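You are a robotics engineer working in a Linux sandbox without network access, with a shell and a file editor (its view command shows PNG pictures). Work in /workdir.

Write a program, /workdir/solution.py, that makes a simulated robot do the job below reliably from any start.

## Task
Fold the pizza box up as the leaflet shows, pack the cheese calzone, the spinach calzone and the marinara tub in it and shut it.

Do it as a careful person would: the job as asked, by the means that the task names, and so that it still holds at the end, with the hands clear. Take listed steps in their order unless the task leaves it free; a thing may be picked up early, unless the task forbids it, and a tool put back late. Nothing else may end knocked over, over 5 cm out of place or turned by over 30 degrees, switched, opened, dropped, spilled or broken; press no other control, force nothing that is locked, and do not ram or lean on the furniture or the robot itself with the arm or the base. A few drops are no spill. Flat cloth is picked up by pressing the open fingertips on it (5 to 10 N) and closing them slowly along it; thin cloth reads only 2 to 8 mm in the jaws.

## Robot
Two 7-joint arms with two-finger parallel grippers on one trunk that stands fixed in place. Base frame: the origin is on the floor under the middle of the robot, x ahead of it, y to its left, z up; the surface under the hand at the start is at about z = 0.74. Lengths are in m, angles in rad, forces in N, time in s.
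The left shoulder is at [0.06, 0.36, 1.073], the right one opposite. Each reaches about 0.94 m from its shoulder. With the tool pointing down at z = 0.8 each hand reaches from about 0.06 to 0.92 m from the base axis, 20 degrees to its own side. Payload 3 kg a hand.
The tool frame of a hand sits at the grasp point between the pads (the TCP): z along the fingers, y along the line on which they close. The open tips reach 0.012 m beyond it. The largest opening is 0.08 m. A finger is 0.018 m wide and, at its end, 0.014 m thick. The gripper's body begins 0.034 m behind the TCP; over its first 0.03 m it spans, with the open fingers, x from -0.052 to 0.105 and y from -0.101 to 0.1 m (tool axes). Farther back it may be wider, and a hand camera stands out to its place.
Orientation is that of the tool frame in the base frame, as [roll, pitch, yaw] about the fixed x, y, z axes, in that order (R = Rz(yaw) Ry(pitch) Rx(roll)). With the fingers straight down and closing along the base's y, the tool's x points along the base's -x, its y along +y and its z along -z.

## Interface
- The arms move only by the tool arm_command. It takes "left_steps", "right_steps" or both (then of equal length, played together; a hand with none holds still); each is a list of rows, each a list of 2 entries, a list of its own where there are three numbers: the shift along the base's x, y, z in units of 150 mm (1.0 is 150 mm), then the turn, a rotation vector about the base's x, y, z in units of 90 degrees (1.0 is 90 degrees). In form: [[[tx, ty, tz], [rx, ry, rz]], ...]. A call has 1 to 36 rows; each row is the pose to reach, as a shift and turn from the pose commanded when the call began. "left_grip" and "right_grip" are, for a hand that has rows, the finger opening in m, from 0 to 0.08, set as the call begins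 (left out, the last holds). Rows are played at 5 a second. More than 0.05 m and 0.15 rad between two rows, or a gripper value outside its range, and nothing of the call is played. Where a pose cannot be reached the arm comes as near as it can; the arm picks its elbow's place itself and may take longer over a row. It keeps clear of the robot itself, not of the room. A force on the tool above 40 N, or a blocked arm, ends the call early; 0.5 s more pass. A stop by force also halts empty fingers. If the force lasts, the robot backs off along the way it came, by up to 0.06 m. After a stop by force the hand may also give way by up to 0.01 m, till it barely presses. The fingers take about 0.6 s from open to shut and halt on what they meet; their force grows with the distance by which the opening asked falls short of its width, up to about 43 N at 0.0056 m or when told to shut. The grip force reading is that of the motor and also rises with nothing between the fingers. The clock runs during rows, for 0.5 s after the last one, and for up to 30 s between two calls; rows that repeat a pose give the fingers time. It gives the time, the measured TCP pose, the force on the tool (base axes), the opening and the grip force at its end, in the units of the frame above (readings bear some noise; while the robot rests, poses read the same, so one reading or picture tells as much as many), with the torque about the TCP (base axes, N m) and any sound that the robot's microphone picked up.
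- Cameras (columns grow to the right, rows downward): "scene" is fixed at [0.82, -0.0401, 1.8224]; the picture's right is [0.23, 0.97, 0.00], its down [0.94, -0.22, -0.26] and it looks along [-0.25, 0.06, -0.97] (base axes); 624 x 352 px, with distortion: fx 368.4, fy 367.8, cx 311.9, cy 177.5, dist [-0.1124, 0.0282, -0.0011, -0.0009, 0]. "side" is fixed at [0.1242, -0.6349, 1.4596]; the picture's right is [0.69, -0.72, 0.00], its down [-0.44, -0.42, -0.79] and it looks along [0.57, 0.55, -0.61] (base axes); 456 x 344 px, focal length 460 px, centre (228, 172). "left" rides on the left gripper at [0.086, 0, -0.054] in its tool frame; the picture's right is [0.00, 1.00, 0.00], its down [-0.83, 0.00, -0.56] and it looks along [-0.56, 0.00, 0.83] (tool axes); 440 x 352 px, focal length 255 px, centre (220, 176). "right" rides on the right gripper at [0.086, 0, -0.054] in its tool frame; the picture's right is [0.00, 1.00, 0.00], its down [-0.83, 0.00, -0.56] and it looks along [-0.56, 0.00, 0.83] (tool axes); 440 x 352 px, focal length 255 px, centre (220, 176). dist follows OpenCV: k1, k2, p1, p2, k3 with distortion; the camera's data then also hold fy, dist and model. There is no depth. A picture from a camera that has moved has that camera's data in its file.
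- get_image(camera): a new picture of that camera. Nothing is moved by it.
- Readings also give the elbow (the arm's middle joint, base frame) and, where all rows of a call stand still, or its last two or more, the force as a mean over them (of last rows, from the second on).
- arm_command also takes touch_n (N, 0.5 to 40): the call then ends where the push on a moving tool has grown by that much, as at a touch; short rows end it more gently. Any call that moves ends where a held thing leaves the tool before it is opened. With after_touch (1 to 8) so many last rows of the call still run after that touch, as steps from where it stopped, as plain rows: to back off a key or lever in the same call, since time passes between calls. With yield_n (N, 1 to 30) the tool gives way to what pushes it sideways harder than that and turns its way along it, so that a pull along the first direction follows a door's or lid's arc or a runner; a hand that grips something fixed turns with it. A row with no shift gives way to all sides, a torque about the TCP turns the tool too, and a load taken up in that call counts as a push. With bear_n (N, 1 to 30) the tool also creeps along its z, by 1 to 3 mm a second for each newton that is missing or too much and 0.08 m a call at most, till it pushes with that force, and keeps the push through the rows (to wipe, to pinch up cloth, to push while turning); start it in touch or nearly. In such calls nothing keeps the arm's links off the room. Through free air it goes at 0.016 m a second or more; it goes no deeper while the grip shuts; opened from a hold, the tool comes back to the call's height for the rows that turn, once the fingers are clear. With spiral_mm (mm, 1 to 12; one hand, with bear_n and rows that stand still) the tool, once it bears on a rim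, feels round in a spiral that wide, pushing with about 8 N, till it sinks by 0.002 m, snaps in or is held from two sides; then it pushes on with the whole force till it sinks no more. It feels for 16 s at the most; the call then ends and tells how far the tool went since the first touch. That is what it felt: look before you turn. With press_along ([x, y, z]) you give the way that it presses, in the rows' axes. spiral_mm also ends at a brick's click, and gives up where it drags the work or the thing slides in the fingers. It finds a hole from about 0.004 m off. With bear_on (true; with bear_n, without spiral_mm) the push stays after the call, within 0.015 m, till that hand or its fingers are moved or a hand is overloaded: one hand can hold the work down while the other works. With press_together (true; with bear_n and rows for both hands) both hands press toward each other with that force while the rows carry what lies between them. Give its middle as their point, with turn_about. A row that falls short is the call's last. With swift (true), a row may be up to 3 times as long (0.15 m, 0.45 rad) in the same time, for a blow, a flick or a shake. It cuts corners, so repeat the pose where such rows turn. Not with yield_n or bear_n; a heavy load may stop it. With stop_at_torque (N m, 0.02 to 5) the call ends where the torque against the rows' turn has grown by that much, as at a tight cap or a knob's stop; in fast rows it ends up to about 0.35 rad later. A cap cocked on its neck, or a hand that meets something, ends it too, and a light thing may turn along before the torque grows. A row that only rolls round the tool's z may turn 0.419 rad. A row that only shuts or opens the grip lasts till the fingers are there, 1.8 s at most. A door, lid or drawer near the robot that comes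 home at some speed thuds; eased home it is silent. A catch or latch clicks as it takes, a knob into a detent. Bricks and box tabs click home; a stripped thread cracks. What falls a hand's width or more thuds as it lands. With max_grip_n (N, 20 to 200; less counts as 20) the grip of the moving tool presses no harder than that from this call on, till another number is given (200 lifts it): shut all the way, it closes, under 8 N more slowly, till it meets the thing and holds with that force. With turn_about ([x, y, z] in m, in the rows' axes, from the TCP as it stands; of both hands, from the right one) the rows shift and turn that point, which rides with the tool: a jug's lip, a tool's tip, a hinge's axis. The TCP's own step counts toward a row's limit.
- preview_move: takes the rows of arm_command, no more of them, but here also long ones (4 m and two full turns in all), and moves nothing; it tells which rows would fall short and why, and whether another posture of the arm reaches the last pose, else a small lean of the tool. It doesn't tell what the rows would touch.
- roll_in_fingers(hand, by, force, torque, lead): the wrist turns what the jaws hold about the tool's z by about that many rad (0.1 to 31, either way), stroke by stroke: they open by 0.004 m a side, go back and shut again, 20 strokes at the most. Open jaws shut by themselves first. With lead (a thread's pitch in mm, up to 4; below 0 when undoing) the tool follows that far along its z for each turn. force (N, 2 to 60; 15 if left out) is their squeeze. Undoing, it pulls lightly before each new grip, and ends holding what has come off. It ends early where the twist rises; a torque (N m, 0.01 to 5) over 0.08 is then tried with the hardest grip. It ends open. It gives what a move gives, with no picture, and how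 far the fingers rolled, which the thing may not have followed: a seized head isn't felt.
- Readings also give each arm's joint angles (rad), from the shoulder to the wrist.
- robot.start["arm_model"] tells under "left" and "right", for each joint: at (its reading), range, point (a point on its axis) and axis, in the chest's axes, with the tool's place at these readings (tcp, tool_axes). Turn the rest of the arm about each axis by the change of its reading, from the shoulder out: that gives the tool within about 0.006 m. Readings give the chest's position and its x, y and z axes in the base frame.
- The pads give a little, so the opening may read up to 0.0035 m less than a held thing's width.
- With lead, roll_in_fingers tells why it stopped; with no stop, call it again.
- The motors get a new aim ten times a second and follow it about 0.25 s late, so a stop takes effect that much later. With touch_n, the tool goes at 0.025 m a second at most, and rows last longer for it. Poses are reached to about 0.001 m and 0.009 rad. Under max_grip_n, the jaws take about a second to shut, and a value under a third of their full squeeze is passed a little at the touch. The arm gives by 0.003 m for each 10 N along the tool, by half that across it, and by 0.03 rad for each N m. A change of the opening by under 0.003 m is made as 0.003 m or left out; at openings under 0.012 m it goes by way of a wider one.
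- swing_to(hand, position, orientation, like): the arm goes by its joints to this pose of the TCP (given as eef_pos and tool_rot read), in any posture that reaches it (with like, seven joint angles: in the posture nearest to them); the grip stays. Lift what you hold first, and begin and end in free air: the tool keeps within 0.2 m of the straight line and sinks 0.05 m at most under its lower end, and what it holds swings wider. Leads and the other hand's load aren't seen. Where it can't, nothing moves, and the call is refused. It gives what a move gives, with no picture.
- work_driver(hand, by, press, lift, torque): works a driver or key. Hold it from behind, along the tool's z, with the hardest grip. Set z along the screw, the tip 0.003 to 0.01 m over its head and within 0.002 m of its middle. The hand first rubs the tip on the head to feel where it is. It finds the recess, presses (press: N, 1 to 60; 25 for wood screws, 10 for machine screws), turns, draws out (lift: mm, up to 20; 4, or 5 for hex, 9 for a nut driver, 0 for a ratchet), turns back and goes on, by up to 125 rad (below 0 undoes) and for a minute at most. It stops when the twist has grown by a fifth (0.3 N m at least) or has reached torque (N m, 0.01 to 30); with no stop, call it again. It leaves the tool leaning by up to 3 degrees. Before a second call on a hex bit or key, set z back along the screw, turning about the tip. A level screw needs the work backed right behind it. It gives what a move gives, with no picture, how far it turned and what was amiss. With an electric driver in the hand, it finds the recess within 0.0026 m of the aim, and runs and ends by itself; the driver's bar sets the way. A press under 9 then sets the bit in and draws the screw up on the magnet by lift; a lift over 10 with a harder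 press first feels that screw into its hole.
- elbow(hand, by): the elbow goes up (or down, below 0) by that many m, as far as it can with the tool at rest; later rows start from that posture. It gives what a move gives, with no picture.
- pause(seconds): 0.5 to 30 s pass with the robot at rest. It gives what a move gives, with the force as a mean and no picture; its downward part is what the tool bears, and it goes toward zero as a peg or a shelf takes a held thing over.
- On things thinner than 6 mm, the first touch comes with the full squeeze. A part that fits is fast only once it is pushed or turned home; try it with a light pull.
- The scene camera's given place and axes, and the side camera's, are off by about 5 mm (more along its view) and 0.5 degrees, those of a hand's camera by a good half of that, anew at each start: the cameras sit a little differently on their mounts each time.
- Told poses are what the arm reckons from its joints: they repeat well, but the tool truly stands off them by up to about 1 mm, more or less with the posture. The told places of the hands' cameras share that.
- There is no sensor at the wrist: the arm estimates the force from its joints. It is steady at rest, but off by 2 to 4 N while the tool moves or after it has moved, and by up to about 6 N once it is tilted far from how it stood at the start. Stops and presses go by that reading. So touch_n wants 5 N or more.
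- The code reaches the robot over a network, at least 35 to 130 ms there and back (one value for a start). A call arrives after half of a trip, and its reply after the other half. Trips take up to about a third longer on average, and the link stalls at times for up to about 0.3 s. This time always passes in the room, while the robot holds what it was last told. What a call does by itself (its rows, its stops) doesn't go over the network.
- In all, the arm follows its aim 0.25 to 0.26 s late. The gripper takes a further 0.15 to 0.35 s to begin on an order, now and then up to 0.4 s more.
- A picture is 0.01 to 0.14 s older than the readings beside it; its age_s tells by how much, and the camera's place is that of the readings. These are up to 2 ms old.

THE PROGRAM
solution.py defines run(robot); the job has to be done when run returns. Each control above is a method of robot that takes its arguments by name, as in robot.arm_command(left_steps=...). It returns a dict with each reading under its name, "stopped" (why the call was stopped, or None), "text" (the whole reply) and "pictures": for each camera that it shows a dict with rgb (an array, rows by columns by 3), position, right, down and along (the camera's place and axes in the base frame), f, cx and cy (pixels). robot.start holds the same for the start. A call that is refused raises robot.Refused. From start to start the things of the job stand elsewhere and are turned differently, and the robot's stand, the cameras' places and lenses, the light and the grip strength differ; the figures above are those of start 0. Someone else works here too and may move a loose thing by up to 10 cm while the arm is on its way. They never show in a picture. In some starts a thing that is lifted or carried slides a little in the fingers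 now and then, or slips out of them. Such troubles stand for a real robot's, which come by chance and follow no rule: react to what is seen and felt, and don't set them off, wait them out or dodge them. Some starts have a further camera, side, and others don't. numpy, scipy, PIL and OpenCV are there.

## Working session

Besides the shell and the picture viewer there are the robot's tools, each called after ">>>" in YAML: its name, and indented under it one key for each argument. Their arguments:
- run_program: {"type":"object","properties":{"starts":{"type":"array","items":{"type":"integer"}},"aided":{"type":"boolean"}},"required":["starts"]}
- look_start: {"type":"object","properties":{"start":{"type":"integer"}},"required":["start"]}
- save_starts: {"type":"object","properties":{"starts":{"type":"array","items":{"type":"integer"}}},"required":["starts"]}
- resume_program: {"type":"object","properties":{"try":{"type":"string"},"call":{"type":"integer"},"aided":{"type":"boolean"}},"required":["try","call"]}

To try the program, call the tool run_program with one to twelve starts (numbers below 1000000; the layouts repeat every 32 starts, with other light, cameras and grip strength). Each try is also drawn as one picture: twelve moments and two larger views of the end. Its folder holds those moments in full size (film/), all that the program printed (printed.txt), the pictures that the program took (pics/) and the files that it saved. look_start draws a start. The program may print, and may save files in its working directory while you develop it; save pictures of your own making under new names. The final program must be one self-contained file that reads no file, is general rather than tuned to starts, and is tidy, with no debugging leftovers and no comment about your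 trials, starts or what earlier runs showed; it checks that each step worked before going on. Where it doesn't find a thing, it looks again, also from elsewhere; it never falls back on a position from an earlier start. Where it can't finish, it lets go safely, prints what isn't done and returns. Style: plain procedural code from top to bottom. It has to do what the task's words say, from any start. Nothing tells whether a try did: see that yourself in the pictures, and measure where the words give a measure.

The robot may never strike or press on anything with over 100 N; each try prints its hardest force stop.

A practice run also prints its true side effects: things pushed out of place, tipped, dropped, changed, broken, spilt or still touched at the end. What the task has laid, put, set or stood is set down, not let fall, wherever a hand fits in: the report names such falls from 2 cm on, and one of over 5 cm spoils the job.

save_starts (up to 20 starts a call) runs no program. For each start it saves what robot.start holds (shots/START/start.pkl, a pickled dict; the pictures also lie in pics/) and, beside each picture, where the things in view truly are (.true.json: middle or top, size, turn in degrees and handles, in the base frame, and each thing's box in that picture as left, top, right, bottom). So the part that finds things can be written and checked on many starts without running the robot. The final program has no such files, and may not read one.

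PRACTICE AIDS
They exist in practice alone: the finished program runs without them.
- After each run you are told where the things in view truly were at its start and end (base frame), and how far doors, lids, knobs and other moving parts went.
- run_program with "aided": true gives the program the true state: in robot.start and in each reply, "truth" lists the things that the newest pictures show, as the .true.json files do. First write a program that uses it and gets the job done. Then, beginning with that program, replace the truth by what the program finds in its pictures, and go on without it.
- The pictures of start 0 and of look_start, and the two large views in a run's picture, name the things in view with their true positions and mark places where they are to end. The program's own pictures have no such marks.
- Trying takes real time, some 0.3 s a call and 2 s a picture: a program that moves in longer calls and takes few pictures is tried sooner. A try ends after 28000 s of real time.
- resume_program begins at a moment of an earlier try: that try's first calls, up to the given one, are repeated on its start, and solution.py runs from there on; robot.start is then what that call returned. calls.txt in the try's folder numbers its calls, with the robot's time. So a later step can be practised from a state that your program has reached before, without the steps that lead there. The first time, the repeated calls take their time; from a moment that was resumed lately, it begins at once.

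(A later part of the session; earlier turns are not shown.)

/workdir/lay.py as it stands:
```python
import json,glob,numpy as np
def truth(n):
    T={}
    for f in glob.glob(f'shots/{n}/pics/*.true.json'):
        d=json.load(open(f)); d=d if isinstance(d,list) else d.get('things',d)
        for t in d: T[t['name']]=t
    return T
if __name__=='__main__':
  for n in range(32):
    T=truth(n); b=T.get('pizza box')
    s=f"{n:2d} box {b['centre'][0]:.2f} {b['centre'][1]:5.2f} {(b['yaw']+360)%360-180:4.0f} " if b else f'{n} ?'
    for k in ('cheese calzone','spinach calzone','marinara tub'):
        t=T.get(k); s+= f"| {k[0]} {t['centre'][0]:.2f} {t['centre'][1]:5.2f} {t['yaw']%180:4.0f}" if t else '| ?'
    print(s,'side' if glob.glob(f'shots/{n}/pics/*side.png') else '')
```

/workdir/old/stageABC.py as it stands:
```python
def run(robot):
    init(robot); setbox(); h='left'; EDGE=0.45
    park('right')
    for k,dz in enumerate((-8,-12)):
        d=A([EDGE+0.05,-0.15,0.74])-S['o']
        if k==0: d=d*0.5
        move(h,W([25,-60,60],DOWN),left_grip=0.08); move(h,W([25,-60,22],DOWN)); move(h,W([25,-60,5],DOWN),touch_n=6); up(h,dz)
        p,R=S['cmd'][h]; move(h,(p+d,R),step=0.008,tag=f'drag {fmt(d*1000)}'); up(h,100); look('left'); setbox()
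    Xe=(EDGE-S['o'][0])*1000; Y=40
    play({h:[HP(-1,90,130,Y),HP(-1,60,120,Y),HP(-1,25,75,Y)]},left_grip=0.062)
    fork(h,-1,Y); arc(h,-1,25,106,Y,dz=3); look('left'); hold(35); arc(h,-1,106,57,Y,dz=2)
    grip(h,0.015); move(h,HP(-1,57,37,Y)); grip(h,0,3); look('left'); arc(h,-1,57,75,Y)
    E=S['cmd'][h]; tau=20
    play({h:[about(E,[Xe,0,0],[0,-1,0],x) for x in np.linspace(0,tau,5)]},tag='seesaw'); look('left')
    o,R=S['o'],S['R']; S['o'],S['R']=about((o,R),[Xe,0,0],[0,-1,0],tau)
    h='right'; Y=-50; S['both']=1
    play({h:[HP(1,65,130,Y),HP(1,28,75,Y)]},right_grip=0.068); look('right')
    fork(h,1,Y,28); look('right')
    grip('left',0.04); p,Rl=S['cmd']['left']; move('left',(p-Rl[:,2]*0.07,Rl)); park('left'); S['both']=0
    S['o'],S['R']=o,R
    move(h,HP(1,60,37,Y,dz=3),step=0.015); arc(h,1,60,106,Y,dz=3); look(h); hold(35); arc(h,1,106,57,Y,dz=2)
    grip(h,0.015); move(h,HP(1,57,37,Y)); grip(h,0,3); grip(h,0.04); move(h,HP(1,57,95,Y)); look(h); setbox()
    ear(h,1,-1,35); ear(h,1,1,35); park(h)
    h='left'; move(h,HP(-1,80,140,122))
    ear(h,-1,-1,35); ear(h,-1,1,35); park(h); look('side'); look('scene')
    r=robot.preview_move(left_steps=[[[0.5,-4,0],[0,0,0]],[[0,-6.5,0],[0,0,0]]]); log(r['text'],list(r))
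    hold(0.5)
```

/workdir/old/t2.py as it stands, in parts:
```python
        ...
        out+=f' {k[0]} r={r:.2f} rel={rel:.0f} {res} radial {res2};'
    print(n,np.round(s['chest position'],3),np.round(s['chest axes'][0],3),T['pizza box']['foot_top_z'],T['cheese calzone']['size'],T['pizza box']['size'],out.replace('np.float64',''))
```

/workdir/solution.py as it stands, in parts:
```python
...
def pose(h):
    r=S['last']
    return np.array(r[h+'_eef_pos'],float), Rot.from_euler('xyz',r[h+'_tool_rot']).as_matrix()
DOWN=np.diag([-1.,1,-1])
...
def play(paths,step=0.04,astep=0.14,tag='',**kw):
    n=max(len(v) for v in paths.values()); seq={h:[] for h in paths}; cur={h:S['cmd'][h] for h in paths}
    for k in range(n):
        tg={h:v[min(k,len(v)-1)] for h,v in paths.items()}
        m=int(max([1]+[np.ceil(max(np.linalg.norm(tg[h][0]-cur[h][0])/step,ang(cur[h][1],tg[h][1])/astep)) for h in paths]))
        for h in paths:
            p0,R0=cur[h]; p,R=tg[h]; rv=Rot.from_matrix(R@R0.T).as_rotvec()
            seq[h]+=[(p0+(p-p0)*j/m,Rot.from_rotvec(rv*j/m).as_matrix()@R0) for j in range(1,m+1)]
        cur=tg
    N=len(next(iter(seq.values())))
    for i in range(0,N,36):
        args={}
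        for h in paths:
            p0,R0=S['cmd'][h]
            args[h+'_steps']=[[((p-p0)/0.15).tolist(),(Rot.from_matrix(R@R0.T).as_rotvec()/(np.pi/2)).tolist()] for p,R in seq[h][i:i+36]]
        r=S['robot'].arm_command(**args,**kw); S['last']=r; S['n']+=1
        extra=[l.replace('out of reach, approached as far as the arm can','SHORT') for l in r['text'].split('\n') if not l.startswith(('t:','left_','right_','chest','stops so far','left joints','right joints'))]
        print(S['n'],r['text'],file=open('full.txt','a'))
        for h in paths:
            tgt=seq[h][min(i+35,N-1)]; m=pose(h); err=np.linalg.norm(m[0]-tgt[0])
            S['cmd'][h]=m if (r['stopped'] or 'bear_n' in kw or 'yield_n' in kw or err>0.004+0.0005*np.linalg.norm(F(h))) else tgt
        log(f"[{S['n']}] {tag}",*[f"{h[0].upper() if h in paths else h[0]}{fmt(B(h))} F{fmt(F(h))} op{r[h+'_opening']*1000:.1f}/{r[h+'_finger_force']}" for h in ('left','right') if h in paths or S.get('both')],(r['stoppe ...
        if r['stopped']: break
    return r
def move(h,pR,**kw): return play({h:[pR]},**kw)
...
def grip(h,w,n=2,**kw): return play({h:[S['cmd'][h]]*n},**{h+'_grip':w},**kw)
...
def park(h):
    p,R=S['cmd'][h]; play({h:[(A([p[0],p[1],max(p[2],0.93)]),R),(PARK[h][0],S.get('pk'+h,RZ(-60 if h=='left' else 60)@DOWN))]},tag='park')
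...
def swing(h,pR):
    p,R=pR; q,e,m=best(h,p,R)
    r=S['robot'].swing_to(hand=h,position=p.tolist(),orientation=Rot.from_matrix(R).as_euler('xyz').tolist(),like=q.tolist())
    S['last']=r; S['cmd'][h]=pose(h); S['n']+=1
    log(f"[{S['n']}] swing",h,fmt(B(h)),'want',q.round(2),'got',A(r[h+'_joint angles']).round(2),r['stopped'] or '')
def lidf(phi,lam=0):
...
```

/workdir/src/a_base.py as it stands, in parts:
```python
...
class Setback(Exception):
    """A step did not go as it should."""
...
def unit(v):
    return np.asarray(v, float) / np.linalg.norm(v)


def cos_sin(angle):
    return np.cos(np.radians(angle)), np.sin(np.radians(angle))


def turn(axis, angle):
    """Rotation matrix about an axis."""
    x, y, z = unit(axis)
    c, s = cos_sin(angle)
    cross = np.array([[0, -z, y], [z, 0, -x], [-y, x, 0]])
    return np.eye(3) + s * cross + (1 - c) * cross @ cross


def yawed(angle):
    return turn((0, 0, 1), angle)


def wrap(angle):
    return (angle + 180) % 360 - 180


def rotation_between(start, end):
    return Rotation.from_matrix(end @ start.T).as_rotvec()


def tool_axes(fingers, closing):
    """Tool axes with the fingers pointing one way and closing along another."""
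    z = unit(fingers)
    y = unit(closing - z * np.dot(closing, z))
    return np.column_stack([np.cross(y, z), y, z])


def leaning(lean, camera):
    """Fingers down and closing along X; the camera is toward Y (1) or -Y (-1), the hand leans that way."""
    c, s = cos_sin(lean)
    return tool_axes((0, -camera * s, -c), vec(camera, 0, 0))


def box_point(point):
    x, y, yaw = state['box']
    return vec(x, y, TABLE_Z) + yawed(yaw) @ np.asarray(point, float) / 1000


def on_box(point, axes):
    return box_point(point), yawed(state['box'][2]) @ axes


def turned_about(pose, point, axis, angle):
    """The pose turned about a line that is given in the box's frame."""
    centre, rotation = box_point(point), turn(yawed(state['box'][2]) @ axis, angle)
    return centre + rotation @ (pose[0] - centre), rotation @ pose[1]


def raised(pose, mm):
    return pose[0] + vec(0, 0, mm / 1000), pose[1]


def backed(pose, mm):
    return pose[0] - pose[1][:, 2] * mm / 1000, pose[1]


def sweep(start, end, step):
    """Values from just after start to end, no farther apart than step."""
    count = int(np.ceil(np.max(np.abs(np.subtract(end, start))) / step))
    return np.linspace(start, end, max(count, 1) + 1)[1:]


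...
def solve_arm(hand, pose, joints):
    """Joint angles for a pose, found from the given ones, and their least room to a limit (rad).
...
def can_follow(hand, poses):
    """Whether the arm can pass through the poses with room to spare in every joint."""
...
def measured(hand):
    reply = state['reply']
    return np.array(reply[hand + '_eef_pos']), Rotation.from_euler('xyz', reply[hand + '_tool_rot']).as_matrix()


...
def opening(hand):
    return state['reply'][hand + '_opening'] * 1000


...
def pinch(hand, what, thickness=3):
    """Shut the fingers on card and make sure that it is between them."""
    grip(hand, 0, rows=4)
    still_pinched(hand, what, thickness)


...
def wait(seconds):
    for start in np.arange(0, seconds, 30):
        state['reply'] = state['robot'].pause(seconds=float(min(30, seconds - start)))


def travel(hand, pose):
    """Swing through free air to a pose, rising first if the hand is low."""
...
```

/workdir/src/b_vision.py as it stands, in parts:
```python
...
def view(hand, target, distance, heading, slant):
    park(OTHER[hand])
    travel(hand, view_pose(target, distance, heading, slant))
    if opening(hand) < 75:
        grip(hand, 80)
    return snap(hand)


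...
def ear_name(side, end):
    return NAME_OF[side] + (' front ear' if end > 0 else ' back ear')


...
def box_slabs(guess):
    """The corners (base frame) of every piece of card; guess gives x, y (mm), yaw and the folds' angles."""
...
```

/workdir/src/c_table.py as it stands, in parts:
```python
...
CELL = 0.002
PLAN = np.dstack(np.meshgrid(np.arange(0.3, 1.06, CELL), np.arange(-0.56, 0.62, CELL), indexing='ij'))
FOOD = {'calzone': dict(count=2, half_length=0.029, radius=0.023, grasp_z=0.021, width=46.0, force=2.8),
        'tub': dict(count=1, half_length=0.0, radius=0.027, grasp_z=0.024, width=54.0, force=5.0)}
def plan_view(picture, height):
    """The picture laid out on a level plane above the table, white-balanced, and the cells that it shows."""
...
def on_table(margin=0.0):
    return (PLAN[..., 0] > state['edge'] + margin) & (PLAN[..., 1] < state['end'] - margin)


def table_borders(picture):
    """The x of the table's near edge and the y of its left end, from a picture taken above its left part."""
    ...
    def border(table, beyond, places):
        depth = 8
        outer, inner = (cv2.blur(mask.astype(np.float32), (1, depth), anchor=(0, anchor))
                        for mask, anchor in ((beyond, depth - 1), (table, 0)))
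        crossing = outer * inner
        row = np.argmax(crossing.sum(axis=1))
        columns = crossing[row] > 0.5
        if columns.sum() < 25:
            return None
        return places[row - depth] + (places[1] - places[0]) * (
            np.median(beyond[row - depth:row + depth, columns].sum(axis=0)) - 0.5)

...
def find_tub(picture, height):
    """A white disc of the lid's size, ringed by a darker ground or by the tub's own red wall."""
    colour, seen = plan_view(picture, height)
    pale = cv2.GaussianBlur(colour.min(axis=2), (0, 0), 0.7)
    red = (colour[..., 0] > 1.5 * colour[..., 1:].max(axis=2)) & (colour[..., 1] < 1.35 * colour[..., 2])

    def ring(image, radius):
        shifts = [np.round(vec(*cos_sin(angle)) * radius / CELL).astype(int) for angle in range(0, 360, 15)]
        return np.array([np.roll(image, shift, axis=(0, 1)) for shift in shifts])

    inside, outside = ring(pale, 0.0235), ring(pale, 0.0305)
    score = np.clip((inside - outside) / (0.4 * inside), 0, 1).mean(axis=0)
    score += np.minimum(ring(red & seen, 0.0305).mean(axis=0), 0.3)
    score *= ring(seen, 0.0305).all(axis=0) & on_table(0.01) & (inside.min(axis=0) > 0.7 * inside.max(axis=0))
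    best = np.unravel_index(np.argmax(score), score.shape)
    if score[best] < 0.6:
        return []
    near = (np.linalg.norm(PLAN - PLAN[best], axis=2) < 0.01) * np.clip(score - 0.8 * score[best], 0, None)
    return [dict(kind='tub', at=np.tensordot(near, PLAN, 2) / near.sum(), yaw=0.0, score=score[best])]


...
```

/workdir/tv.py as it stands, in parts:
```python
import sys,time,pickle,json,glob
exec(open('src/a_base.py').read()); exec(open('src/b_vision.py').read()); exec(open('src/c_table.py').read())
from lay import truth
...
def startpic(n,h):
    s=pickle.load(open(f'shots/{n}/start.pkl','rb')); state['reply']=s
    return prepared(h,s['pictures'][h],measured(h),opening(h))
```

```bash
cd /workdir; python3 - <<'E'
s=open('src/c_table.py').read()
s=s.replace("columns.sum() < 25","columns.sum() < 70").replace(", yaw=0.0, score=score[best])]",", yaw=0.0)]")
s+='''
def cells_of(points):
    """The plan's columns and rows at these points."""
    return np.round((points[..., 1::-1] - PLAN[0, 0, ::-1]) / CELL).astype(np.int32)


def value_at(plan, points):
    cells = cells_of(points)
    return plan[np.clip(cells[..., 1], 0, plan.shape[0] - 1), np.clip(cells[..., 0], 0, plan.shape[1] - 1)]


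def grown(plan, margin):
    size = 2 * round(margin / CELL) + 1
    return cv2.dilate(plan.astype(np.float32), cv2.getStructuringElement(cv2.MORPH_ELLIPSE, (size, size)))


def box_heights(box):
    """A plan of how high the box would stand over the table at this place."""
    heights = np.zeros(PLAN.shape[:2], np.float32)
    slabs = box_slabs({'x': box[0] * 1000, 'y': box[1] * 1000, 'yaw': box[2], **state['folds']})
    for slab in sorted(slabs, key=lambda corners: corners[:, 2].max()):
        cv2.fillConvexPoly(heights, cv2.convexHull(cells_of(slab)), slab[:, 2].max() - TABLE_Z)
    return heights


def leaflet_heights(pictures):
    """A plan of how high the leaflet stands: a broad white thing beyond the blank, leaning away from its foot."""
    blank = grown(box_heights(state['box']), 0.008) > 0
    white = np.zeros(PLAN.shape[:2], bool)
    for picture in pictures:
        colour, seen = plan_view(picture, 0)
        pale, ground = colour.min(axis=2), seen & on_table(0.01) & ~blank
        patch = (ground & (pale > 1.5 * np.percentile(pale[ground], 35))).astype(np.uint8)
        patch = cv2.morphologyEx(patch, cv2.MORPH_CLOSE, np.ones((3, 3), np.uint8))
        white |= cv2.erode(patch, np.ones((4, 45), np.uint8), borderValue=0) > 0
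    white = cv2.dilate(white.astype(np.uint8), np.ones((6, 45), np.uint8)) > 0
    return np.cumsum(np.maximum.accumulate(white, axis=0), axis=0) * CELL * np.tan(np.radians(60))

'''
open('src/c_table.py','w').write(s)
E
cat > src/d_look.py <<'E'

# ---------------------------------------------------------------- looking around

FOOD_VIEWS = [('left', (0.60, 0.22), 0.48, 0, 2), ('left', (0.76, 0.14), 0.45, 0, 18),
              ('right', (0.72, -0.15), 0.48, 0, 14), ('left', (0.62, 0.05), 0.42, -60, 12),
              ('left', (0.72, 0.32), 0.40, 0, 14), ('right', (0.60, -0.10), 0.42, 50, 12)]


def table_view(hand, spot, distance, heading, slant):
    return view(hand, vec(*spot, TABLE_Z), distance, heading, slant)


def accept_box(guess, measure=()):
    state['box'] = guess['x'] / 1000, guess['y'] / 1000, wrap(guess['yaw'])
    state['folds'].update({name: guess[name] for name in measure})


def locate_box(hand, measure=(), lid=False):
    """Find the box again and read the angles of the named folds; lid asks for views that show the lid."""
    sideways = 70 * SIDE_OF[hand]
    for farther in (0, 0.1):
        target = box_point((0, -110, 60) if lid else (0, 0, 20))
        distance = (0.42 if lid else 0.34) + farther
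        views = ((sideways / 3, 8), (sideways * 1.2, 30)) if lid else ((0, 22), (sideways, 18))
        pictures = [view(hand, target, distance, heading, slant) for heading, slant in views]
        guess, share = fit_box(pictures, measure, 120 + 1000 * farther, 45)
        if share > 0.55:
            accept_box(guess, measure)
            return pictures
    raise Setback('the box is not to be seen')


def calibrate_cameras():
    """Find how each hand's camera sits on its mount, from three views of the flat blank."""
    x, y, yaw = state['box']
    guess = {'x': x * 1000, 'y': y * 1000, 'yaw': yaw}
    for hand in HANDS:
        side = SIDE_OF[hand]
        pictures = [view(hand, vec(min(x, 0.64), y - side * beside, TABLE_Z), distance, side * heading, slant)
                    for beside, distance, heading, slant in ((0.03, 0.42, 0, 8), (0.0, 0.30, 80, 20), (0.08, 0.30, -50, 12))]
        guess, share = fit_box(pictures, (), 120, 30)
        offsets = {(hand, k): state['mount'][hand][k] for k in range(6)}
        spreads = {'x': 20, 'y': 20, 'yaw': 5, **{(hand, k): 4 if k < 3 else 0.4 for k in range(6)}}
        guess, share = fit_outline(pictures, {**guess, **offsets}, spreads)
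        if share < 0.7:
            raise Setback('the views of the blank do not agree')
        state['mount'][hand] = vec(*[guess[name] for name in offsets])
        accept_box(guess)


def gather_food(pictures):
    """List the food in these pictures, each thing from the picture taken most nearly above it."""
    food = []
    for item in sorted((item for picture in pictures for item in find_food(picture)), key=lambda item: item['range']):
        alike = sum(other['kind'] == item['kind'] for other in food)
        if alike < FOOD[item['kind']]['count'] and all(np.linalg.norm(item['at'] - other['at']) > 0.035 for other in food):
            food.append(item)
    state['food'] = food
    return len(food) == sum(kind['count'] for kind in FOOD.values())


def find_all_food(pictures=()):
    """Look from one place after another till all the food has been seen."""
    pictures = list(pictures)
    for place in FOOD_VIEWS:
        if gather_food(pictures):
            return
        pictures.append(table_view(*place))
    if not gather_food(pictures):
        raise Setback('not all of the food is to be seen')


def survey():
    """Find the blank, the table's borders, the leaflet and the food."""
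    pictures = [table_view(*place) for place in FOOD_VIEWS[:3]]
    state['box'] = 0.65, -0.15, 0
    guess, share = fit_box(pictures, (), 240, 180)
    if share < 0.4:
        guess, share = fit_box([table_view('right', (0.6, y), 0.5, 0, 4) for y in (-0.35, -0.1)], (), 300, 180)
    if share < 0.4:
        raise Setback('the blank is not to be seen')
    accept_box(guess)
    calibrate_cameras()
    edge, end = table_borders(pictures[0])
    if edge is None:
        edge, end = table_borders(table_view('left', (0.52, 0.25), 0.5, 0, 0))
    if edge is None:
        raise Setback("the table's edge is not to be seen")
    state['edge'], state['end'] = edge, end
    state['leaflet'] = leaflet_heights(pictures[1:])
    find_all_food(pictures)

E
cat > src/e_food.py <<'E'

# ---------------------------------------------------------------- handling the food

SLOTS = [('calzone', -36, -26, 90), ('calzone', 36, -26, -90), ('tub', 0, 50, None)]    # kind, X, Y, yaw in the box


def middle_line(item):
    return item['at'] + np.outer((-1, 0, 1), cos_sin(item['yaw'])) * FOOD[item['kind']]['half_length']


def others(item):
    return [other for other in state['food'] if other is not item]


def gap_between(item, other):
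    apart = np.linalg.norm(middle_line(item)[:, None] - middle_line(other), axis=2).min()
    return apart - FOOD[item['kind']]['radius'] - FOOD[other['kind']]['radius']


def heights_around(item):
    """A plan of how high everything but this piece of food stands."""
    heights = np.zeros(PLAN.shape[:2], np.float32)
    for other in others(item):
        ends = cells_of(middle_line(other)).tolist()
        cv2.line(heights, ends[0], ends[2], 0.032, round(2 * FOOD[other['kind']]['radius'] / CELL))
    return np.maximum.reduce([heights, box_heights(state['box']), state['leaflet']])


def hand_points(width):
    """Points (m, tool frame) on the parts of the open hand that could touch something."""
    fingers = [(x, side * (width / 2 + y), z) for side in (-1, 1) for x in (-9, 9)
               for y, z in ((0, 12), (14, 12), (18, -10), (26, -34))]
    body = [(x, y, z) for x in (-30, 0, 30) for y in range(-100, 101, 10) for z in (-34, -90)]
    fittings = [(x, y, -38) for x in (-52, 55, 80, 105) for y in (-20, 0, 20)]
    return np.array(fingers + body + fittings) / 1000


def within_reach(hand, pose):
    shoulder = np.array(state['robot'].start['chest position']) + state['robot'].start['arm_model'][hand]['point'][0]
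    return np.linalg.norm(backed(pose, 207)[0] - shoulder) < 0.795


def grasps_of(item, upright):
    """The clear ways to take a piece of food, as (hand, pose, opening), the plainest first."""
    kind, heights = FOOD[item['kind']], heights_around(item)
    tight, roomy = grown(heights, 0.004), grown(heights, 0.014)
    place = vec(*item['at'], TABLE_Z + kind['grasp_z'] + value_at(box_heights(state['box']), item['at']).clip(0, 0.003))
    twists = range(-90, 90, 15) if item['kind'] == 'tub' else [0] if upright else (0, -15, 15, -30, 30)
    tilts = [(0, 0)] if upright else itertools.product((0, 10, -10, 20, 30, 38), (0, -6, 6))
    found = []
    for (pitch, roll), twist, flip, width in itertools.product(tilts, twists, (0, 180), (78, kind['width'] + 12)):
        axes = yawed(item['yaw'] + twist + flip) @ DOWN @ turn((0, 1, 0), pitch) @ turn((1, 0, 0), roll)
        points = place + hand_points(width) @ axes.T
        if (points[:, 2] - TABLE_Z - value_at(tight, points)).min() < 0.002 or (twist and item['kind'] != 'tub' and width < 78):
            continue
        cramped = (points[:, 2] - TABLE_Z - value_at(roomy, points)).min() < 0.002
        cost = abs(pitch) / 15 + abs(roll) / 3 + 2 * cramped + (width < 78) + 0.1 * axes[0, 0]
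        cost += abs(twist) / (8 if item['kind'] == 'calzone' else 900)
        found += [(cost + 3 * (hand == 'right'), hand, (place, axes), width) for hand in HANDS
                  if within_reach(hand, (place, axes))]
    return [each[1:] for each in sorted(found, key=lambda each: each[0])]


def carry_path(grasp, goal, spin, height):
    """From a grasp up by height (mm), over to the goal while turning by spin, and down to it."""
    across = [(grasp[0] + part * (goal - grasp[0]), yawed(part * spin) @ grasp[1])
              for part in sweep(0, 1, min(0.34, 45 / (abs(spin) + 1)))]
    return [grasp] + [raised(pose, height) for pose in [grasp] + across] + [across[-1]]


def spare_room():
    """A plan of how far each cell is from the table's borders and from where the box and the hands will work."""
    x, y = PLAN[..., 0], PLAN[..., 1]
    taken = sum(box_heights(box) for box in box_path(state['box'] if is_tray() else fold_place()))
    free = on_table(0.012) & (y > 0.13) & ((y > 0.18) | (x > state['edge'] + 0.09)) & (grown(taken, 0.014) == 0)
    inside, outside = (cv2.distanceTransform(mask.astype(np.uint8), cv2.DIST_L2, 5) for mask in (free, ~free))
    return (inside - outside) * CELL


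def astray(item, room):
    """By how much (m) a piece of food lies in the way, or too far off for the upright left hand."""
    in_the_way = FOOD[item['kind']]['radius'] - value_at(room, middle_line(item)).min()
    return max(in_the_way, np.linalg.norm(item['at'] - (0.06, 0.36)) - 0.77)


def plan_aside(item):
    """How to take a piece of food to a free spot near the left hand: (hand, opening, path, its new place)."""
    room, spots = spare_room(), []
    for x, y, spin in itertools.product(np.arange(0.5, 0.83, 0.015), np.arange(0.0, 0.4, 0.015), range(-90, 91, 30)):
        goal = dict(item, at=vec(x, y), yaw=item['yaw'] + spin)
        gap, off = min(gap_between(goal, other) for other in others(item)), astray(goal, room)
        if gap > 0.025 and off < max(0, astray(item, room) - 0.03):
            cost = 400 * max(off + 0.008, 0) + 100 * max(0.045 - gap, 0) + abs(spin) / 200 - 4 * min(y, 0.28)
            spots.append((cost + np.linalg.norm(goal['at'] - item['at']), spin, goal))
    spots.sort(key=lambda spot: spot[0])
    for hand, grasp, width in grasps_of(item, upright=False)[:60]:
        if not can_follow(hand, [raised(grasp, 75), grasp]):
            continue
        paths = ((carry_path(grasp, vec(*goal['at'], TABLE_Z + FOOD[item['kind']]['grasp_z'] + 0.0005), spin,
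                             72 if is_tray() else 38), goal) for _, spin, goal in spots)
        for path, goal in itertools.islice((each for each in paths if within_reach(hand, each[0][-1])), 15):
            if can_follow(hand, path):
                return hand, width, path, goal
    raise Setback(f"no way was found to move the {item['kind']}")


def plan_packing(item, slot):
    """How to take a piece of food to its slot in the box, as plan_aside gives it; None where there is no way."""
    kind, x, y, yaw = slot
    place = box_point((x, y, FOOD[kind]['grasp_z'] * 1000 + 3.5))
    for hand, grasp, width in grasps_of(item, upright=True):
        if yaw is None:
            spin = wrap(2 * (state['box'][2] - np.degrees(np.arctan2(grasp[1][1, 1], grasp[1][0, 1])))) / 2
            spins = spin, spin - np.copysign(180, spin)
        else:
            spin = wrap(state['box'][2] + yaw - item['yaw'])
            spins = spin, spin - np.copysign(360, spin)
        for spin in spins:
            path = carry_path(grasp, place, spin, 72)
            if abs(spin) < 200 and can_follow(hand, path):
                return hand, width, path, dict(item, at=place[:2], yaw=item['yaw'] + spin)
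    return None


def holds_food(hand):
    return state['reply'][hand + '_finger_force'] > 1.0 and opening(hand) > 30


def squeeze(hand, kind):
    """Close on food in small steps, just hard enough to lift it."""
    width = FOOD[kind]['width'] - 1.5
    for above in (14, 8.5, 4):
        grip(hand, width + above, rows=2)
    for _ in range(8):
        grip(hand, width)
        force = state['reply'][hand + '_finger_force']
        if force >= FOOD[kind]['force']:
            return
        width -= 0.8 if force > 0.5 else 1.6
        grip(hand, width + 5, rows=2)
    raise Setback(f'the {kind} is not in the fingers')


def hover_over(item, plan):
    """Go above a piece of food and look, till it is seen to lie where the plan takes it. Returns that plan."""
    for looks in range(5):
        planned = plan(item)
        if planned is None:
            raise Setback(f"the {item['kind']} cannot be reached")
        hand, width, path, _ = planned
        hover = raised(path[0], 75)
        if looks and np.linalg.norm(hover[0] - aim(hand)[0]) < 0.015 and np.linalg.norm(
                rotation_between(hover[1], aim(hand)[1])) < 0.3:
            return planned
        park(OTHER[hand])
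        travel(hand, (vec(min(hover[0][0], 0.72), hover[0][1], TABLE_Z + 0.22), hover[1]))
        move(hand, raised(hover, 50), hover, width=78)
        seen = [each for each in find_food(snap(hand)) if each['kind'] == item['kind']
                and np.linalg.norm(each['at'] - item['at']) < 0.04]
        if not seen:
            raise Setback(f"the {item['kind']} is no longer where it was")
        item.update(seen[0])
    raise Setback(f"the {item['kind']} does not stay in its place")


def carry(item, plan):
    """Pick up a piece of food, take it where the plan says and set it down."""
    kind = item['kind']
    hand, width, path, goal = hover_over(item, plan)
    move(hand, raised(path[0], 75), raised(path[0], 30), width=width)
    if move(hand, path[0], touch_n=7) and aim(hand)[0][2] > path[0][0][2] + 0.003:
        raise Setback(f'the fingers met something at the {kind}')
    move(hand, path[0])
    squeeze(hand, kind)
    state['load'] = hand
    move(hand, raised(path[0], 8), path[1], step=0.02)
    move(hand, *path[2:-1], step=0.03)
    if not holds_food(hand):
        raise Setback(f'the {kind} has slipped out')
    snap(hand)
    if move(hand, path[-1], touch_n=7) and aim(hand)[0][2] > path[-1][0][2] + 0.008:
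        raise Setback(f'the {kind} met something on its way down')
    grip(hand, opening(hand) + 6)
    state['load'] = None
    item.update(goal)
    move(hand, raised(path[-1], 90))


def clear_work_place():
    """Move aside all food that lies in the way or too far off, and see that it has got there."""
    for _ in range(8):
        room = spare_room()
        waiting = [item for item in state['food'] if astray(item, room) > 0.004]
        if not waiting:
            return
        carry(max(waiting, key=lambda item: item['at'][1]), plan_aside)
        if len(waiting) == 1:
            find_all_food()
    raise Setback('food still lies in the way')


def place_in_box(item):
    """Where a piece of food lies in the box's frame (mm), and its yaw there."""
    x, y, yaw = state['box']
    return (vec(*item['at'], 0) - (x, y, 0)) @ yawed(yaw) * 1000, wrap(item['yaw'] - yaw)


def fills(item, slot):
    kind, x, y, yaw = slot
    at, turned = place_in_box(item)
    return item['kind'] == kind and np.abs(at[:2] - (x, y)).max() < 14 and (
        yaw is None or abs(wrap(2 * (turned - yaw))) < 40)


def pack(slot):
    """Lay a piece of food in its slot and see that it lies there."""
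    for _ in range(4):
        if any(fills(item, slot) for item in state['food']):
            return
        loose = [item for item in state['food']
                 if item['kind'] == slot[0] and not any(fills(item, other) for other in SLOTS)]
        item = min(loose, key=lambda item: np.linalg.norm(place_in_box(item)[0]))
        if plan_packing(item, slot) is None:
            carry(item, plan_aside)
        else:
            carry(item, lambda item: plan_packing(item, slot))
        find_all_food(locate_box('left'))
    raise Setback(f'the {slot[0]} is not in its place in the box')

E
cat > src/f_fold.py <<'E'

# ---------------------------------------------------------------- shifting the box

def fold_place():
    """Where the tray is folded: its right side hangs over the table's edge, so a finger gets under it."""
    return state['edge'] + 0.05, -0.15, 0


def lid_place():
    """Where the lid is raised: its flap hangs over the table's edge."""
    return state['edge'] + 0.07, -0.09, -20


def packing_place():
    """Where the box is packed and shut: its lid lies toward the robot, between the two hands."""
    return state['edge'] + 0.10, -0.02, -90


def is_tray():
    return state['folds']['inner wall'] > 70


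def box_path(goal):
    """Places of the box from where it is to the goal."""
    change = np.subtract(goal, state['box'])
    change[2] = wrap(change[2])
    longest = max(np.linalg.norm(change[:2]) / 0.02, abs(change[2]) / 5, 1)
    return [tuple(state['box'] + part * change) for part in np.r_[0, sweep(0, 1, 1 / longest)]]


def lies_at(goal, slack):
    """Whether the box is at the goal; slack (mm) is allowed toward the robot and, threefold, sideways."""
    x, y, yaw = np.subtract(goal, state['box'])
    return abs(x) * 1000 < slack and abs(y) * 1000 < 3 * slack and abs(wrap(yaw)) < slack / 2


def carried_along(goal, point, axes):
    """The poses of a hand that takes the box to the goal; from here on the box counts as being there."""
    poses = []
    for state['box'] in box_path(goal):
        poses.append(on_box(point, axes))
    return poses


def press_floor(hand, x, axes, give):
    """Set the open fingertips on the box's floor and press, till the arm gives by that many mm."""
    travel(hand, on_box((x, -60, 200), axes))
    move(hand, on_box((x, -45, 90), axes), on_box((x, -45, 30), axes), width=70)
    if not move(hand, on_box((x, -45, 6), axes), touch_n=6) or aim(hand)[0][2] > TABLE_Z + 0.022:
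        raise Setback("the box's floor was not felt")
    move(hand, raised(aim(hand), -give))


def drag_blank(slack):
    """Drag the blank under the right fingertips till it lies at the place for folding."""
    for _ in range(8):
        if lies_at(fold_place(), slack):
            return
        goal = np.array(fold_place())
        way = goal[:2] - state['box'][:2]
        goal[:2] += unit(way) * min(0.004, np.linalg.norm(way))
        press_floor('right', 10, leaning(0, -1), 10)
        depth = (aim('right')[0][2] - TABLE_Z) * 1000
        move('right', *carried_along(goal, (10, -45, depth), leaning(0, -1)), step=0.008, twist=0.03)
        locate_box('right')
    raise Setback('the blank does not come to its place')


def press_tabs():
    """Press the rolled front wall down with the palm of the left hand, which straddles it."""
    grip('left', 16)
    move('left', on_box((0, 93.2, 27), DOWN))
    move('left', on_box((0, 93.2, 16), DOWN), step=0.003)
    move('left', on_box((0, 93.2, 34), DOWN))


def slide_tray(goal, slack):
    """Hold the tray by its front wall and slide it till it lies at the goal."""
    for _ in range(3):
        if lies_at(goal, slack):
            return
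        park('right')
        travel('left', on_box((0, 93.2, 200), DOWN))
        move('left', on_box((0, 93.2, 80), DOWN), width=50)
        approach('left', on_box((0, 93.2, 34), DOWN))
        pinch('left', 'front wall', 9)
        move('left', *carried_along(goal, (0, 93.2, 35), DOWN), step=0.015, twist=0.08)
        still_pinched('left', 'front wall', 9)
        press_tabs()
        let_go('left')
        locate_box('left')
    raise Setback('the tray does not come to its place')


# ---------------------------------------------------------------- folding the tray

def approach(hand, pose):
    """Go the last bit to a pose, and give up at a touch."""
    if move(hand, pose, touch_n=10):
        if np.linalg.norm(aim(hand)[0] - pose[0]) > 0.004:
            raise Setback('the fingers met something on their way')
        move(hand, pose)


def let_go(hand, width=35, back=70):
    grip(hand, width)
    move(hand, backed(aim(hand), back))


def side_pose(side, angle, y, reach=37, off=0, lift=0):
    """Fingers astride a side wall or its ear at that angle, reach mm from the hinge and off mm from its plane."""
    c, s = cos_sin(angle)
    outward, normal = vec(side * c, 0, s), vec(-side * s, 0, c)
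    return on_box(vec(side * 91.5, y, 1.5 + lift) + reach * outward + off * normal, tool_axes(-outward, normal))


def side_arc(side, start, end, y, lift=0):
    return [side_pose(side, angle, y, lift=lift) for angle in sweep(start, end, 7)]


def fork_side(hand, y, angle, tilted=lambda pose: pose):
    """Get the slanted open fingers round the edge of a flat side wall, and close them so that it rises to their angle."""
    side = SIDE_OF[hand]
    c, s = cos_sin(angle)
    short = 52 * (1 - c)
    travel(hand, tilted(side_pose(side, 65, y, 200)))
    move(hand, tilted(side_pose(side, 55, y, 125)), tilted(side_pose(side, angle, y, 75)), width=104 * s + 18)
    approach(hand, tilted(side_pose(side, angle, y, 35 - short)))
    move(hand, tilted(side_pose(side, angle, y, 37 - short, off=4)))
    grip(hand, 20, rows=2)
    move(hand, tilted(side_pose(side, angle, y, 36)))
    pinch(hand, 'side wall')


def take_side(hand, y):
    """Pinch the side wall, which already stands up, and return its angle."""
    side = SIDE_OF[hand]
    angle = state['folds'][NAME_OF[side] + ' side']
    travel(hand, side_pose(side, 75, y, 190))
    move(hand, side_pose(side, angle, y, 100), side_pose(side, angle, y, 68), width=40)
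    approach(hand, side_pose(side, angle, y))
    pinch(hand, 'side wall')
    return angle


def crease_side(hand, y, start):
    """Fold the pinched side wall past the upright, let its crease set, and ease it back."""
    side = SIDE_OF[hand]
    move(hand, *side_arc(side, start, 106, y, lift=3))
    still_pinched(hand, 'side wall')
    wait(SET_TIME)
    move(hand, *side_arc(side, 106, 57, y, lift=2))
    grip(hand, 15)
    move(hand, side_pose(side, 57, y))
    let_go(hand, 40)


def fold_right_side():
    drag_blank(4)
    park('right')
    if state['folds']['right side'] > 30:
        crease_side('left', 40, take_side('left', 40))
    else:
        fork_side('left', 40, 25)
        crease_side('left', 40, 25)


def fold_left_side():
    """Tip the blank over the table's edge by its right side, so that the left side comes off the table."""
    drag_blank(7)
    park('right')
    edge = vec((state['edge'] - state['box'][0]) * 1000, 0, 0)

    def tilted(pose, angle=20):
        return turned_about(pose, edge, vec(0, -1, 0), angle)

    move('left', *side_arc(-1, take_side('left', 40), 75, 40))
    move('left', *[tilted(aim('left'), angle) for angle in sweep(0, 20, 5)])
    still_pinched('left', 'side wall')
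    fork_side('right', -50, 28, tilted)
    let_go('left', 40)
    move('left', (aim('left')[0] + (0, 0.15, 0.1), aim('left')[1]))
    park('left')
    move('right', side_pose(1, 60, -50, lift=3), step=0.015)
    crease_side('right', -50, 60)


def fold_ear(hand, end):
    """Pinch an ear, raise its side wall by it and fold it inward."""
    side, y = SIDE_OF[hand], 122 * end
    wall, ear = state['folds'][NAME_OF[side] + ' side'], state['folds'][ear_name(side, end)]

    def ear_pose(wall, ear, reach=39):
        c, s = cos_sin(wall)
        return turned_about(side_pose(side, wall, y, reach, lift=0.5), (side * 91.5, end * 93.2, 2),
                            vec(side * c, 0, s), ear * side * end)

    park(OTHER[hand])
    travel(hand, ear_pose(wall + 10, ear, 200))
    move(hand, ear_pose(wall, ear, 100), ear_pose(wall, ear, 68), width=40)
    approach(hand, ear_pose(wall, ear))
    pinch(hand, 'ear')
    move(hand, *[ear_pose(angle, ear) for angle in sweep(wall, 84, 7)],
         *[ear_pose(84, angle) for angle in sweep(ear, 108, 7)])
    still_pinched(hand, 'ear')
    wait(SET_TIME)
    move(hand, *[ear_pose(*angles) for angles in sweep((84, 108), (57, 55), 7)])
    let_go(hand, 30, 60)


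def raise_front_wall():
    """Pin the floor with the right hand; a left fingertip lifts the front wall from below, where it overhangs."""
    drag_blank(10)
    x = max((state['edge'] - box_point((0, 190, 0))[0]) * 1000 - 27, -90)
    c, s = cos_sin(50)
    axes = tool_axes((0, -c, -s), vec(-1, 0, 0))

    def tip_at(reach, angle, ahead=0):
        c, s = cos_sin(angle)
        return on_box(vec(x, 96.6 + reach * c + ahead, 1.5 + reach * s) - axes @ (9, 0, 12), axes)

    park('left')
    press_floor('right', 0, leaning(15, -1), 9)
    travel('left', tip_at(240, 52))
    move('left', tip_at(170, 45), tip_at(140, 10), tip_at(101, -6.5, 25), width=0)
    approach('left', tip_at(101, -6.5))
    move('left', tip_at(92, 20), tip_at(78, 45), tip_at(62, 70), tip_at(48, 90), tip_at(42, 103), step=0.012)
    wait(SET_TIME)
    move('left', tip_at(42, 60), tip_at(90, 35), tip_at(180, 50), step=0.015)
    move('right', raised(aim('right'), 100))
    park('right')


def stand_sides_upright():
    """Bring both side walls upright and return the pose in which the right hand keeps them so, by their back ears."""
    def on_ears(angle, down):
        c, s = cos_sin(angle)
        return on_box((22 + 60.7 * c, -108, 60.7 * s - 31.5 - down), leaning(15, -1))

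    park('left')
    travel('right', on_box((0, -160, 200), leaning(15, -1)))
    move('left', *side_arc(-1, take_side('left', 45), 90, 45))
    move('right', on_ears(88.6, -60), on_ears(88.6, -10), width=0)
    move('right', on_ears(88.6, 0), *[on_ears(angle, 3) for angle in (90, 100, 110, 118, 124)], on_ears(124, 5), step=0.005)
    grip('left', 25)
    move('left', side_pose(-1, 88, 45, 130))
    move('right', on_ears(124, 11))
    return on_ears(124, 11)


def roll_front_wall():
    """Roll the front wall over the ears with the left fingers astride it, till its tabs click into the floor."""
    def astride(y, z, lean, width, finger=-1):
        c, s = cos_sin(lean)
        axes = tool_axes((0, -s, -c), vec(0, c, -s))
        return on_box(vec(0, y, z) - axes @ (0, finger * width / 2, 12), axes)

    def closing(lean, width):
        return astride(98.1 + 17 * max(0, -cos_sin(lean)[1]), 22, lean, width, finger=1)

    def roll(poses, **options):
        play({'left': poses, 'right': [holding]}, may_stop=True, **options)

    drag_blank(30)
    holding = stand_sides_upright()
    state['clicks'] = 0
    move('left', on_box((-60, 130, 170), leaning(0, 1)),
         *[astride(y, z, 25, 40) for y, z in ((200, 150), (200, 90), (190, 72))], width=40)
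    move('left', *[astride(y, z, 25, 40) for y, z in ((140, 84), (110, 88), (88, 84), (72, 75), (63, 63))], step=0.01)
    move('left', *[astride(99 - 40 * cos_sin(lean)[0], z, lean, 40) for lean, z in ((17, 48), (8, 35), (0, 22))],
         step=0.005, twist=0.05)
    for lean, width in ((-5, 33), (-10, 26)):
        roll([closing(lean, width)] * 2, left_grip=width / 1000)
    roll([closing(-10, 20)] * 5, left_grip=0, max_grip_n=30)
    for lean, width in ((-5, 17), (0, 14), (5, 11), (0, 10)):
        roll([closing(lean, width)] * 3, twist=0.03)
    roll([closing(0, 10)] * 3, left_grip=0, max_grip_n=200)
    still_pinched('left', 'rolled front wall', 9)
    press_tabs()
    move('right', on_box((-10, -130, 90), leaning(15, -1)), on_box((-10, -200, 180), leaning(15, -1)))
    park('right')
    let_go('left')


# ---------------------------------------------------------------- folding the lid

def lid_frame(back, lid):
    """The middle of the lid's hinge, the way along the lid and the normal of its inner face, for these angles."""
    c, s = cos_sin(back)
    hinge = vec(0, -96.6 - 52.9 * c, 1.5 + 52.9 * s)
    c, s = cos_sin(back + lid)
    return hinge, vec(0, -c, s), vec(0, s, c)


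def flap_frame(back, lid, flap):
    """As lid_frame, for the flap at the lid's end."""
    hinge, along, _ = lid_frame(back, lid)
    return (hinge + 183.1 * along, *lid_frame(back, lid + flap)[1:])


def flap_pose(back, lid, flap, reach=33):
    hinge, along, normal = flap_frame(back, lid, flap)
    return on_box(hinge + reach * along, tool_axes(-along, normal))


def raise_lid():
    """The left hand keeps the back ears in while the right one lifts the lid by its flap; then crease wall and flap."""
    def between_ears(y, z):
        return on_box((0, y, z), leaning(0, 1))

    def at_front(y, z):
        c, s = cos_sin(15)
        return on_box((-30, y, z), tool_axes((s, 0, -c), vec(0, 1, 0)))

    slide_tray(lid_place(), 5)
    back, lid, flap = (state['folds'][name] for name in ('back wall', 'lid', 'lid flap'))
    travel('left', between_ears(60, 200))
    travel('right', on_box((0, -400, 220), turn((1, 0, 0), 50) @ DOWN))
    move('right', flap_pose(back + 15, lid, flap, 120), flap_pose(back, lid, flap, 70), width=45)
    approach('right', flap_pose(back, lid, flap))
    pinch('right', 'lid flap')
    move('right', *[flap_pose(*angles) for angles in sweep((back, lid, flap), (0, 0, 0), 5)])

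    move('left', between_ears(0, 140), between_ears(-142, 110), between_ears(-142, 30), width=80)
    move('left', between_ears(-110, 28), between_ears(-86, 28), step=0.01)
    move('left', between_ears(-86, 10), touch_n=6)
    move('left', raised(aim('left'), -5))
    move('right', *[flap_pose(angle, 0, 0) for angle in sweep(0, 45, 5)])
    grip('left', 0)
    move('left', between_ears(-86, 55), between_ears(-86, 135))

    move('left', at_front(110, 135), at_front(110, 85), width=60)
    approach('left', at_front(110, 37))
    pinch('left', 'front wall', 9)
    move('left', at_front(93.2, 37), step=0.01)
    move('right', *[flap_pose(angle, 10, 0) for angle in sweep(35, 90, 5)])
    still_pinched('right', 'lid flap')
    wait(SET_TIME)
    move('right', *[flap_pose(*angles, 0) for angles in sweep((90, 10), (40, 0), 8)])

    move('right', *[flap_pose(40, 0, angle) for angle in sweep(0, 112, 8)])
    still_pinched('right', 'lid flap')
    wait(SET_TIME)
    move('right', *[flap_pose(40, 0, angle) for angle in sweep(112, 60, 8)])
    let_go('right', 40)
    park('right')
    let_go('left')


def fold_wings():
    """Both hands pinch the lid's wings; each in turn folds its wing in while the other steadies the lid."""
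    def wing_pose(hand, angle, reach=28):
        hinge, along, normal = lid_frame(state['folds']['back wall'], state['folds']['lid'])
        side = SIDE_OF[hand]
        c, s = cos_sin(angle)
        outward, facing = vec(side * c, 0, 0) + s * normal, c * normal - vec(side * s, 0, 0)
        root = hinge + (87 * side, 0, 0) + (90 if hand == 'left' else 145) * along
        return on_box(root + reach * outward, tool_axes(-outward, side * facing))

    slide_tray(packing_place(), 8)
    angles = [state['folds'][NAME_OF[SIDE_OF[hand]] + ' lid wing'] for hand in HANDS]
    for hand in HANDS:
        travel(hand, wing_pose(hand, 45, 158))
    play({hand: [wing_pose(hand, angle / 2 + 20, 128), wing_pose(hand, angle, 65)] for hand, angle in zip(HANDS, angles)},
         left_grip=0.05, right_grip=0.05)
    for hand, angle in zip(HANDS, angles):
        approach(hand, wing_pose(hand, angle))
    play({hand: [aim(hand)] * 4 for hand in HANDS}, left_grip=0, right_grip=0, may_stop=True)
    for goal, seconds in (((115, 20), SET_TIME), ((55, 55), 0), ((50, 112), SET_TIME), ((55, 55), 0)):
        for hand in HANDS:
            still_pinched(hand, 'lid wing')
        play({hand: [wing_pose(hand, step[k]) for step in sweep(angles, goal, 7)] for k, hand in enumerate(HANDS)})
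        wait(seconds)
        angles = goal
    play({hand: [aim(hand)] * 3 for hand in HANDS}, left_grip=0.04, right_grip=0.04, may_stop=True)
    play({hand: [wing_pose(hand, 55, 118), wing_pose(hand, 45, 180)] for hand in HANDS})


# ---------------------------------------------------------------- shutting the box

def tuck_wings():
    """Squeeze the wings inward between two fingertips and swing the lid by them till they are inside the side walls."""
    def pusher(hand, back, lid, x):
        hinge, along, normal = lid_frame(back, lid)
        side = SIDE_OF[hand]
        axes = tool_axes((-side, 0, -1), vec(0, -side, 0))
        return on_box(hinge + 125 * along + 17 * normal + (side * x, 0, 0) - axes @ (-9, 0, 12), axes)

    def push(places, **options):
        play({hand: [pusher(hand, *place) for place in places] for hand in HANDS}, **options)

    slide_tray(packing_place(), 15)
    back, lid = state['folds']['back wall'], state['folds']['lid']
    for hand in HANDS:
        travel(hand, raised(pusher(hand, back, lid, 200), 60))
    push([(back, lid, 165), (back, lid, 125)], left_grip=0, right_grip=0)
    push([(back, lid, 100), (back + 2, lid + 1, 92), (back + 4, lid + 2, 86)], step=0.005)
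    push(sweep((back + 4, lid + 2, 86), (88, max(lid + 2, 8), 85), 5), step=0.015)
    push(sweep((88, max(lid + 2, 8), 85), (89, 42, 84.5), 5), step=0.012)
    push(sweep((89, 42, 84.5), (89, 66, 84.5), 5), step=0.008)
    wait(SET_TIME)
    push([(89, 66, 100)], step=0.005)
    push([(89, 66, 140), (89, 30, 190)])


def tuck_flap():
    """With the right fingertips behind the box, a left fingertip bends the flap in and presses the lid shut."""
    axes = leaning(14, 1)

    def tip_at(point):
        return on_box(point - axes @ (-9, 0, 12), axes)

    def on_lid(gape, along_lid=150):
        hinge, along, normal = lid_frame(90, 90 - gape)
        return tip_at(hinge + along_lid * along - 1.5 * normal + (0, -9, 1))

    def on_flap(gape, angle, reach=19):
        hinge, along, normal = flap_frame(90, 90 - gape, angle)
        return tip_at(hinge + reach * along - 1.5 * normal)

    def backstop(y, z):
        return on_box((0, y, z), leaning(0, -1))

    slide_check = lies_at(packing_place(), 25)
    gape = 90 - state['folds']['lid']
    park('left')
    travel('right', backstop(-150, 200))
    travel('left', raised(on_lid(gape + 12), 60))
    move('right', backstop(-125, 130), backstop(-120, 47), width=0)
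    move('right', backstop(-107.5, 47), step=0.005)
    move('left', on_lid(gape + 12), on_lid(gape + 3), width=0)
    move('left', *[on_lid(angle) for angle in sweep(gape + 3, 20, 5)], step=0.008)
    move('left', on_lid(32), on_flap(28, 40, 25), on_flap(22, 55))
    move('left', *[on_flap(20, angle) for angle in sweep(55, 116, 8)])
    move('left', *[on_flap(*angles) for angles in sweep((20, 116), (9, 109), 1.6)])
    move('left', (aim('left')[0] + box_point((0, 12, 3)) - box_point((0, 0, 0)), axes_of(aim('left'))), step=0.004)
    move('left', raised(aim('left'), 45), on_lid(20, 160), on_lid(10, 160))
    move('left', on_lid(0, 160), step=0.004)
    move('left', on_lid(-3, 160), touch_n=6)
    wait(SET_TIME)
    move('left', raised(aim('left'), 80))
    move('right', backstop(-125, 47), step=0.005)
    move('right', backstop(-135, 170))
    park('right')

E
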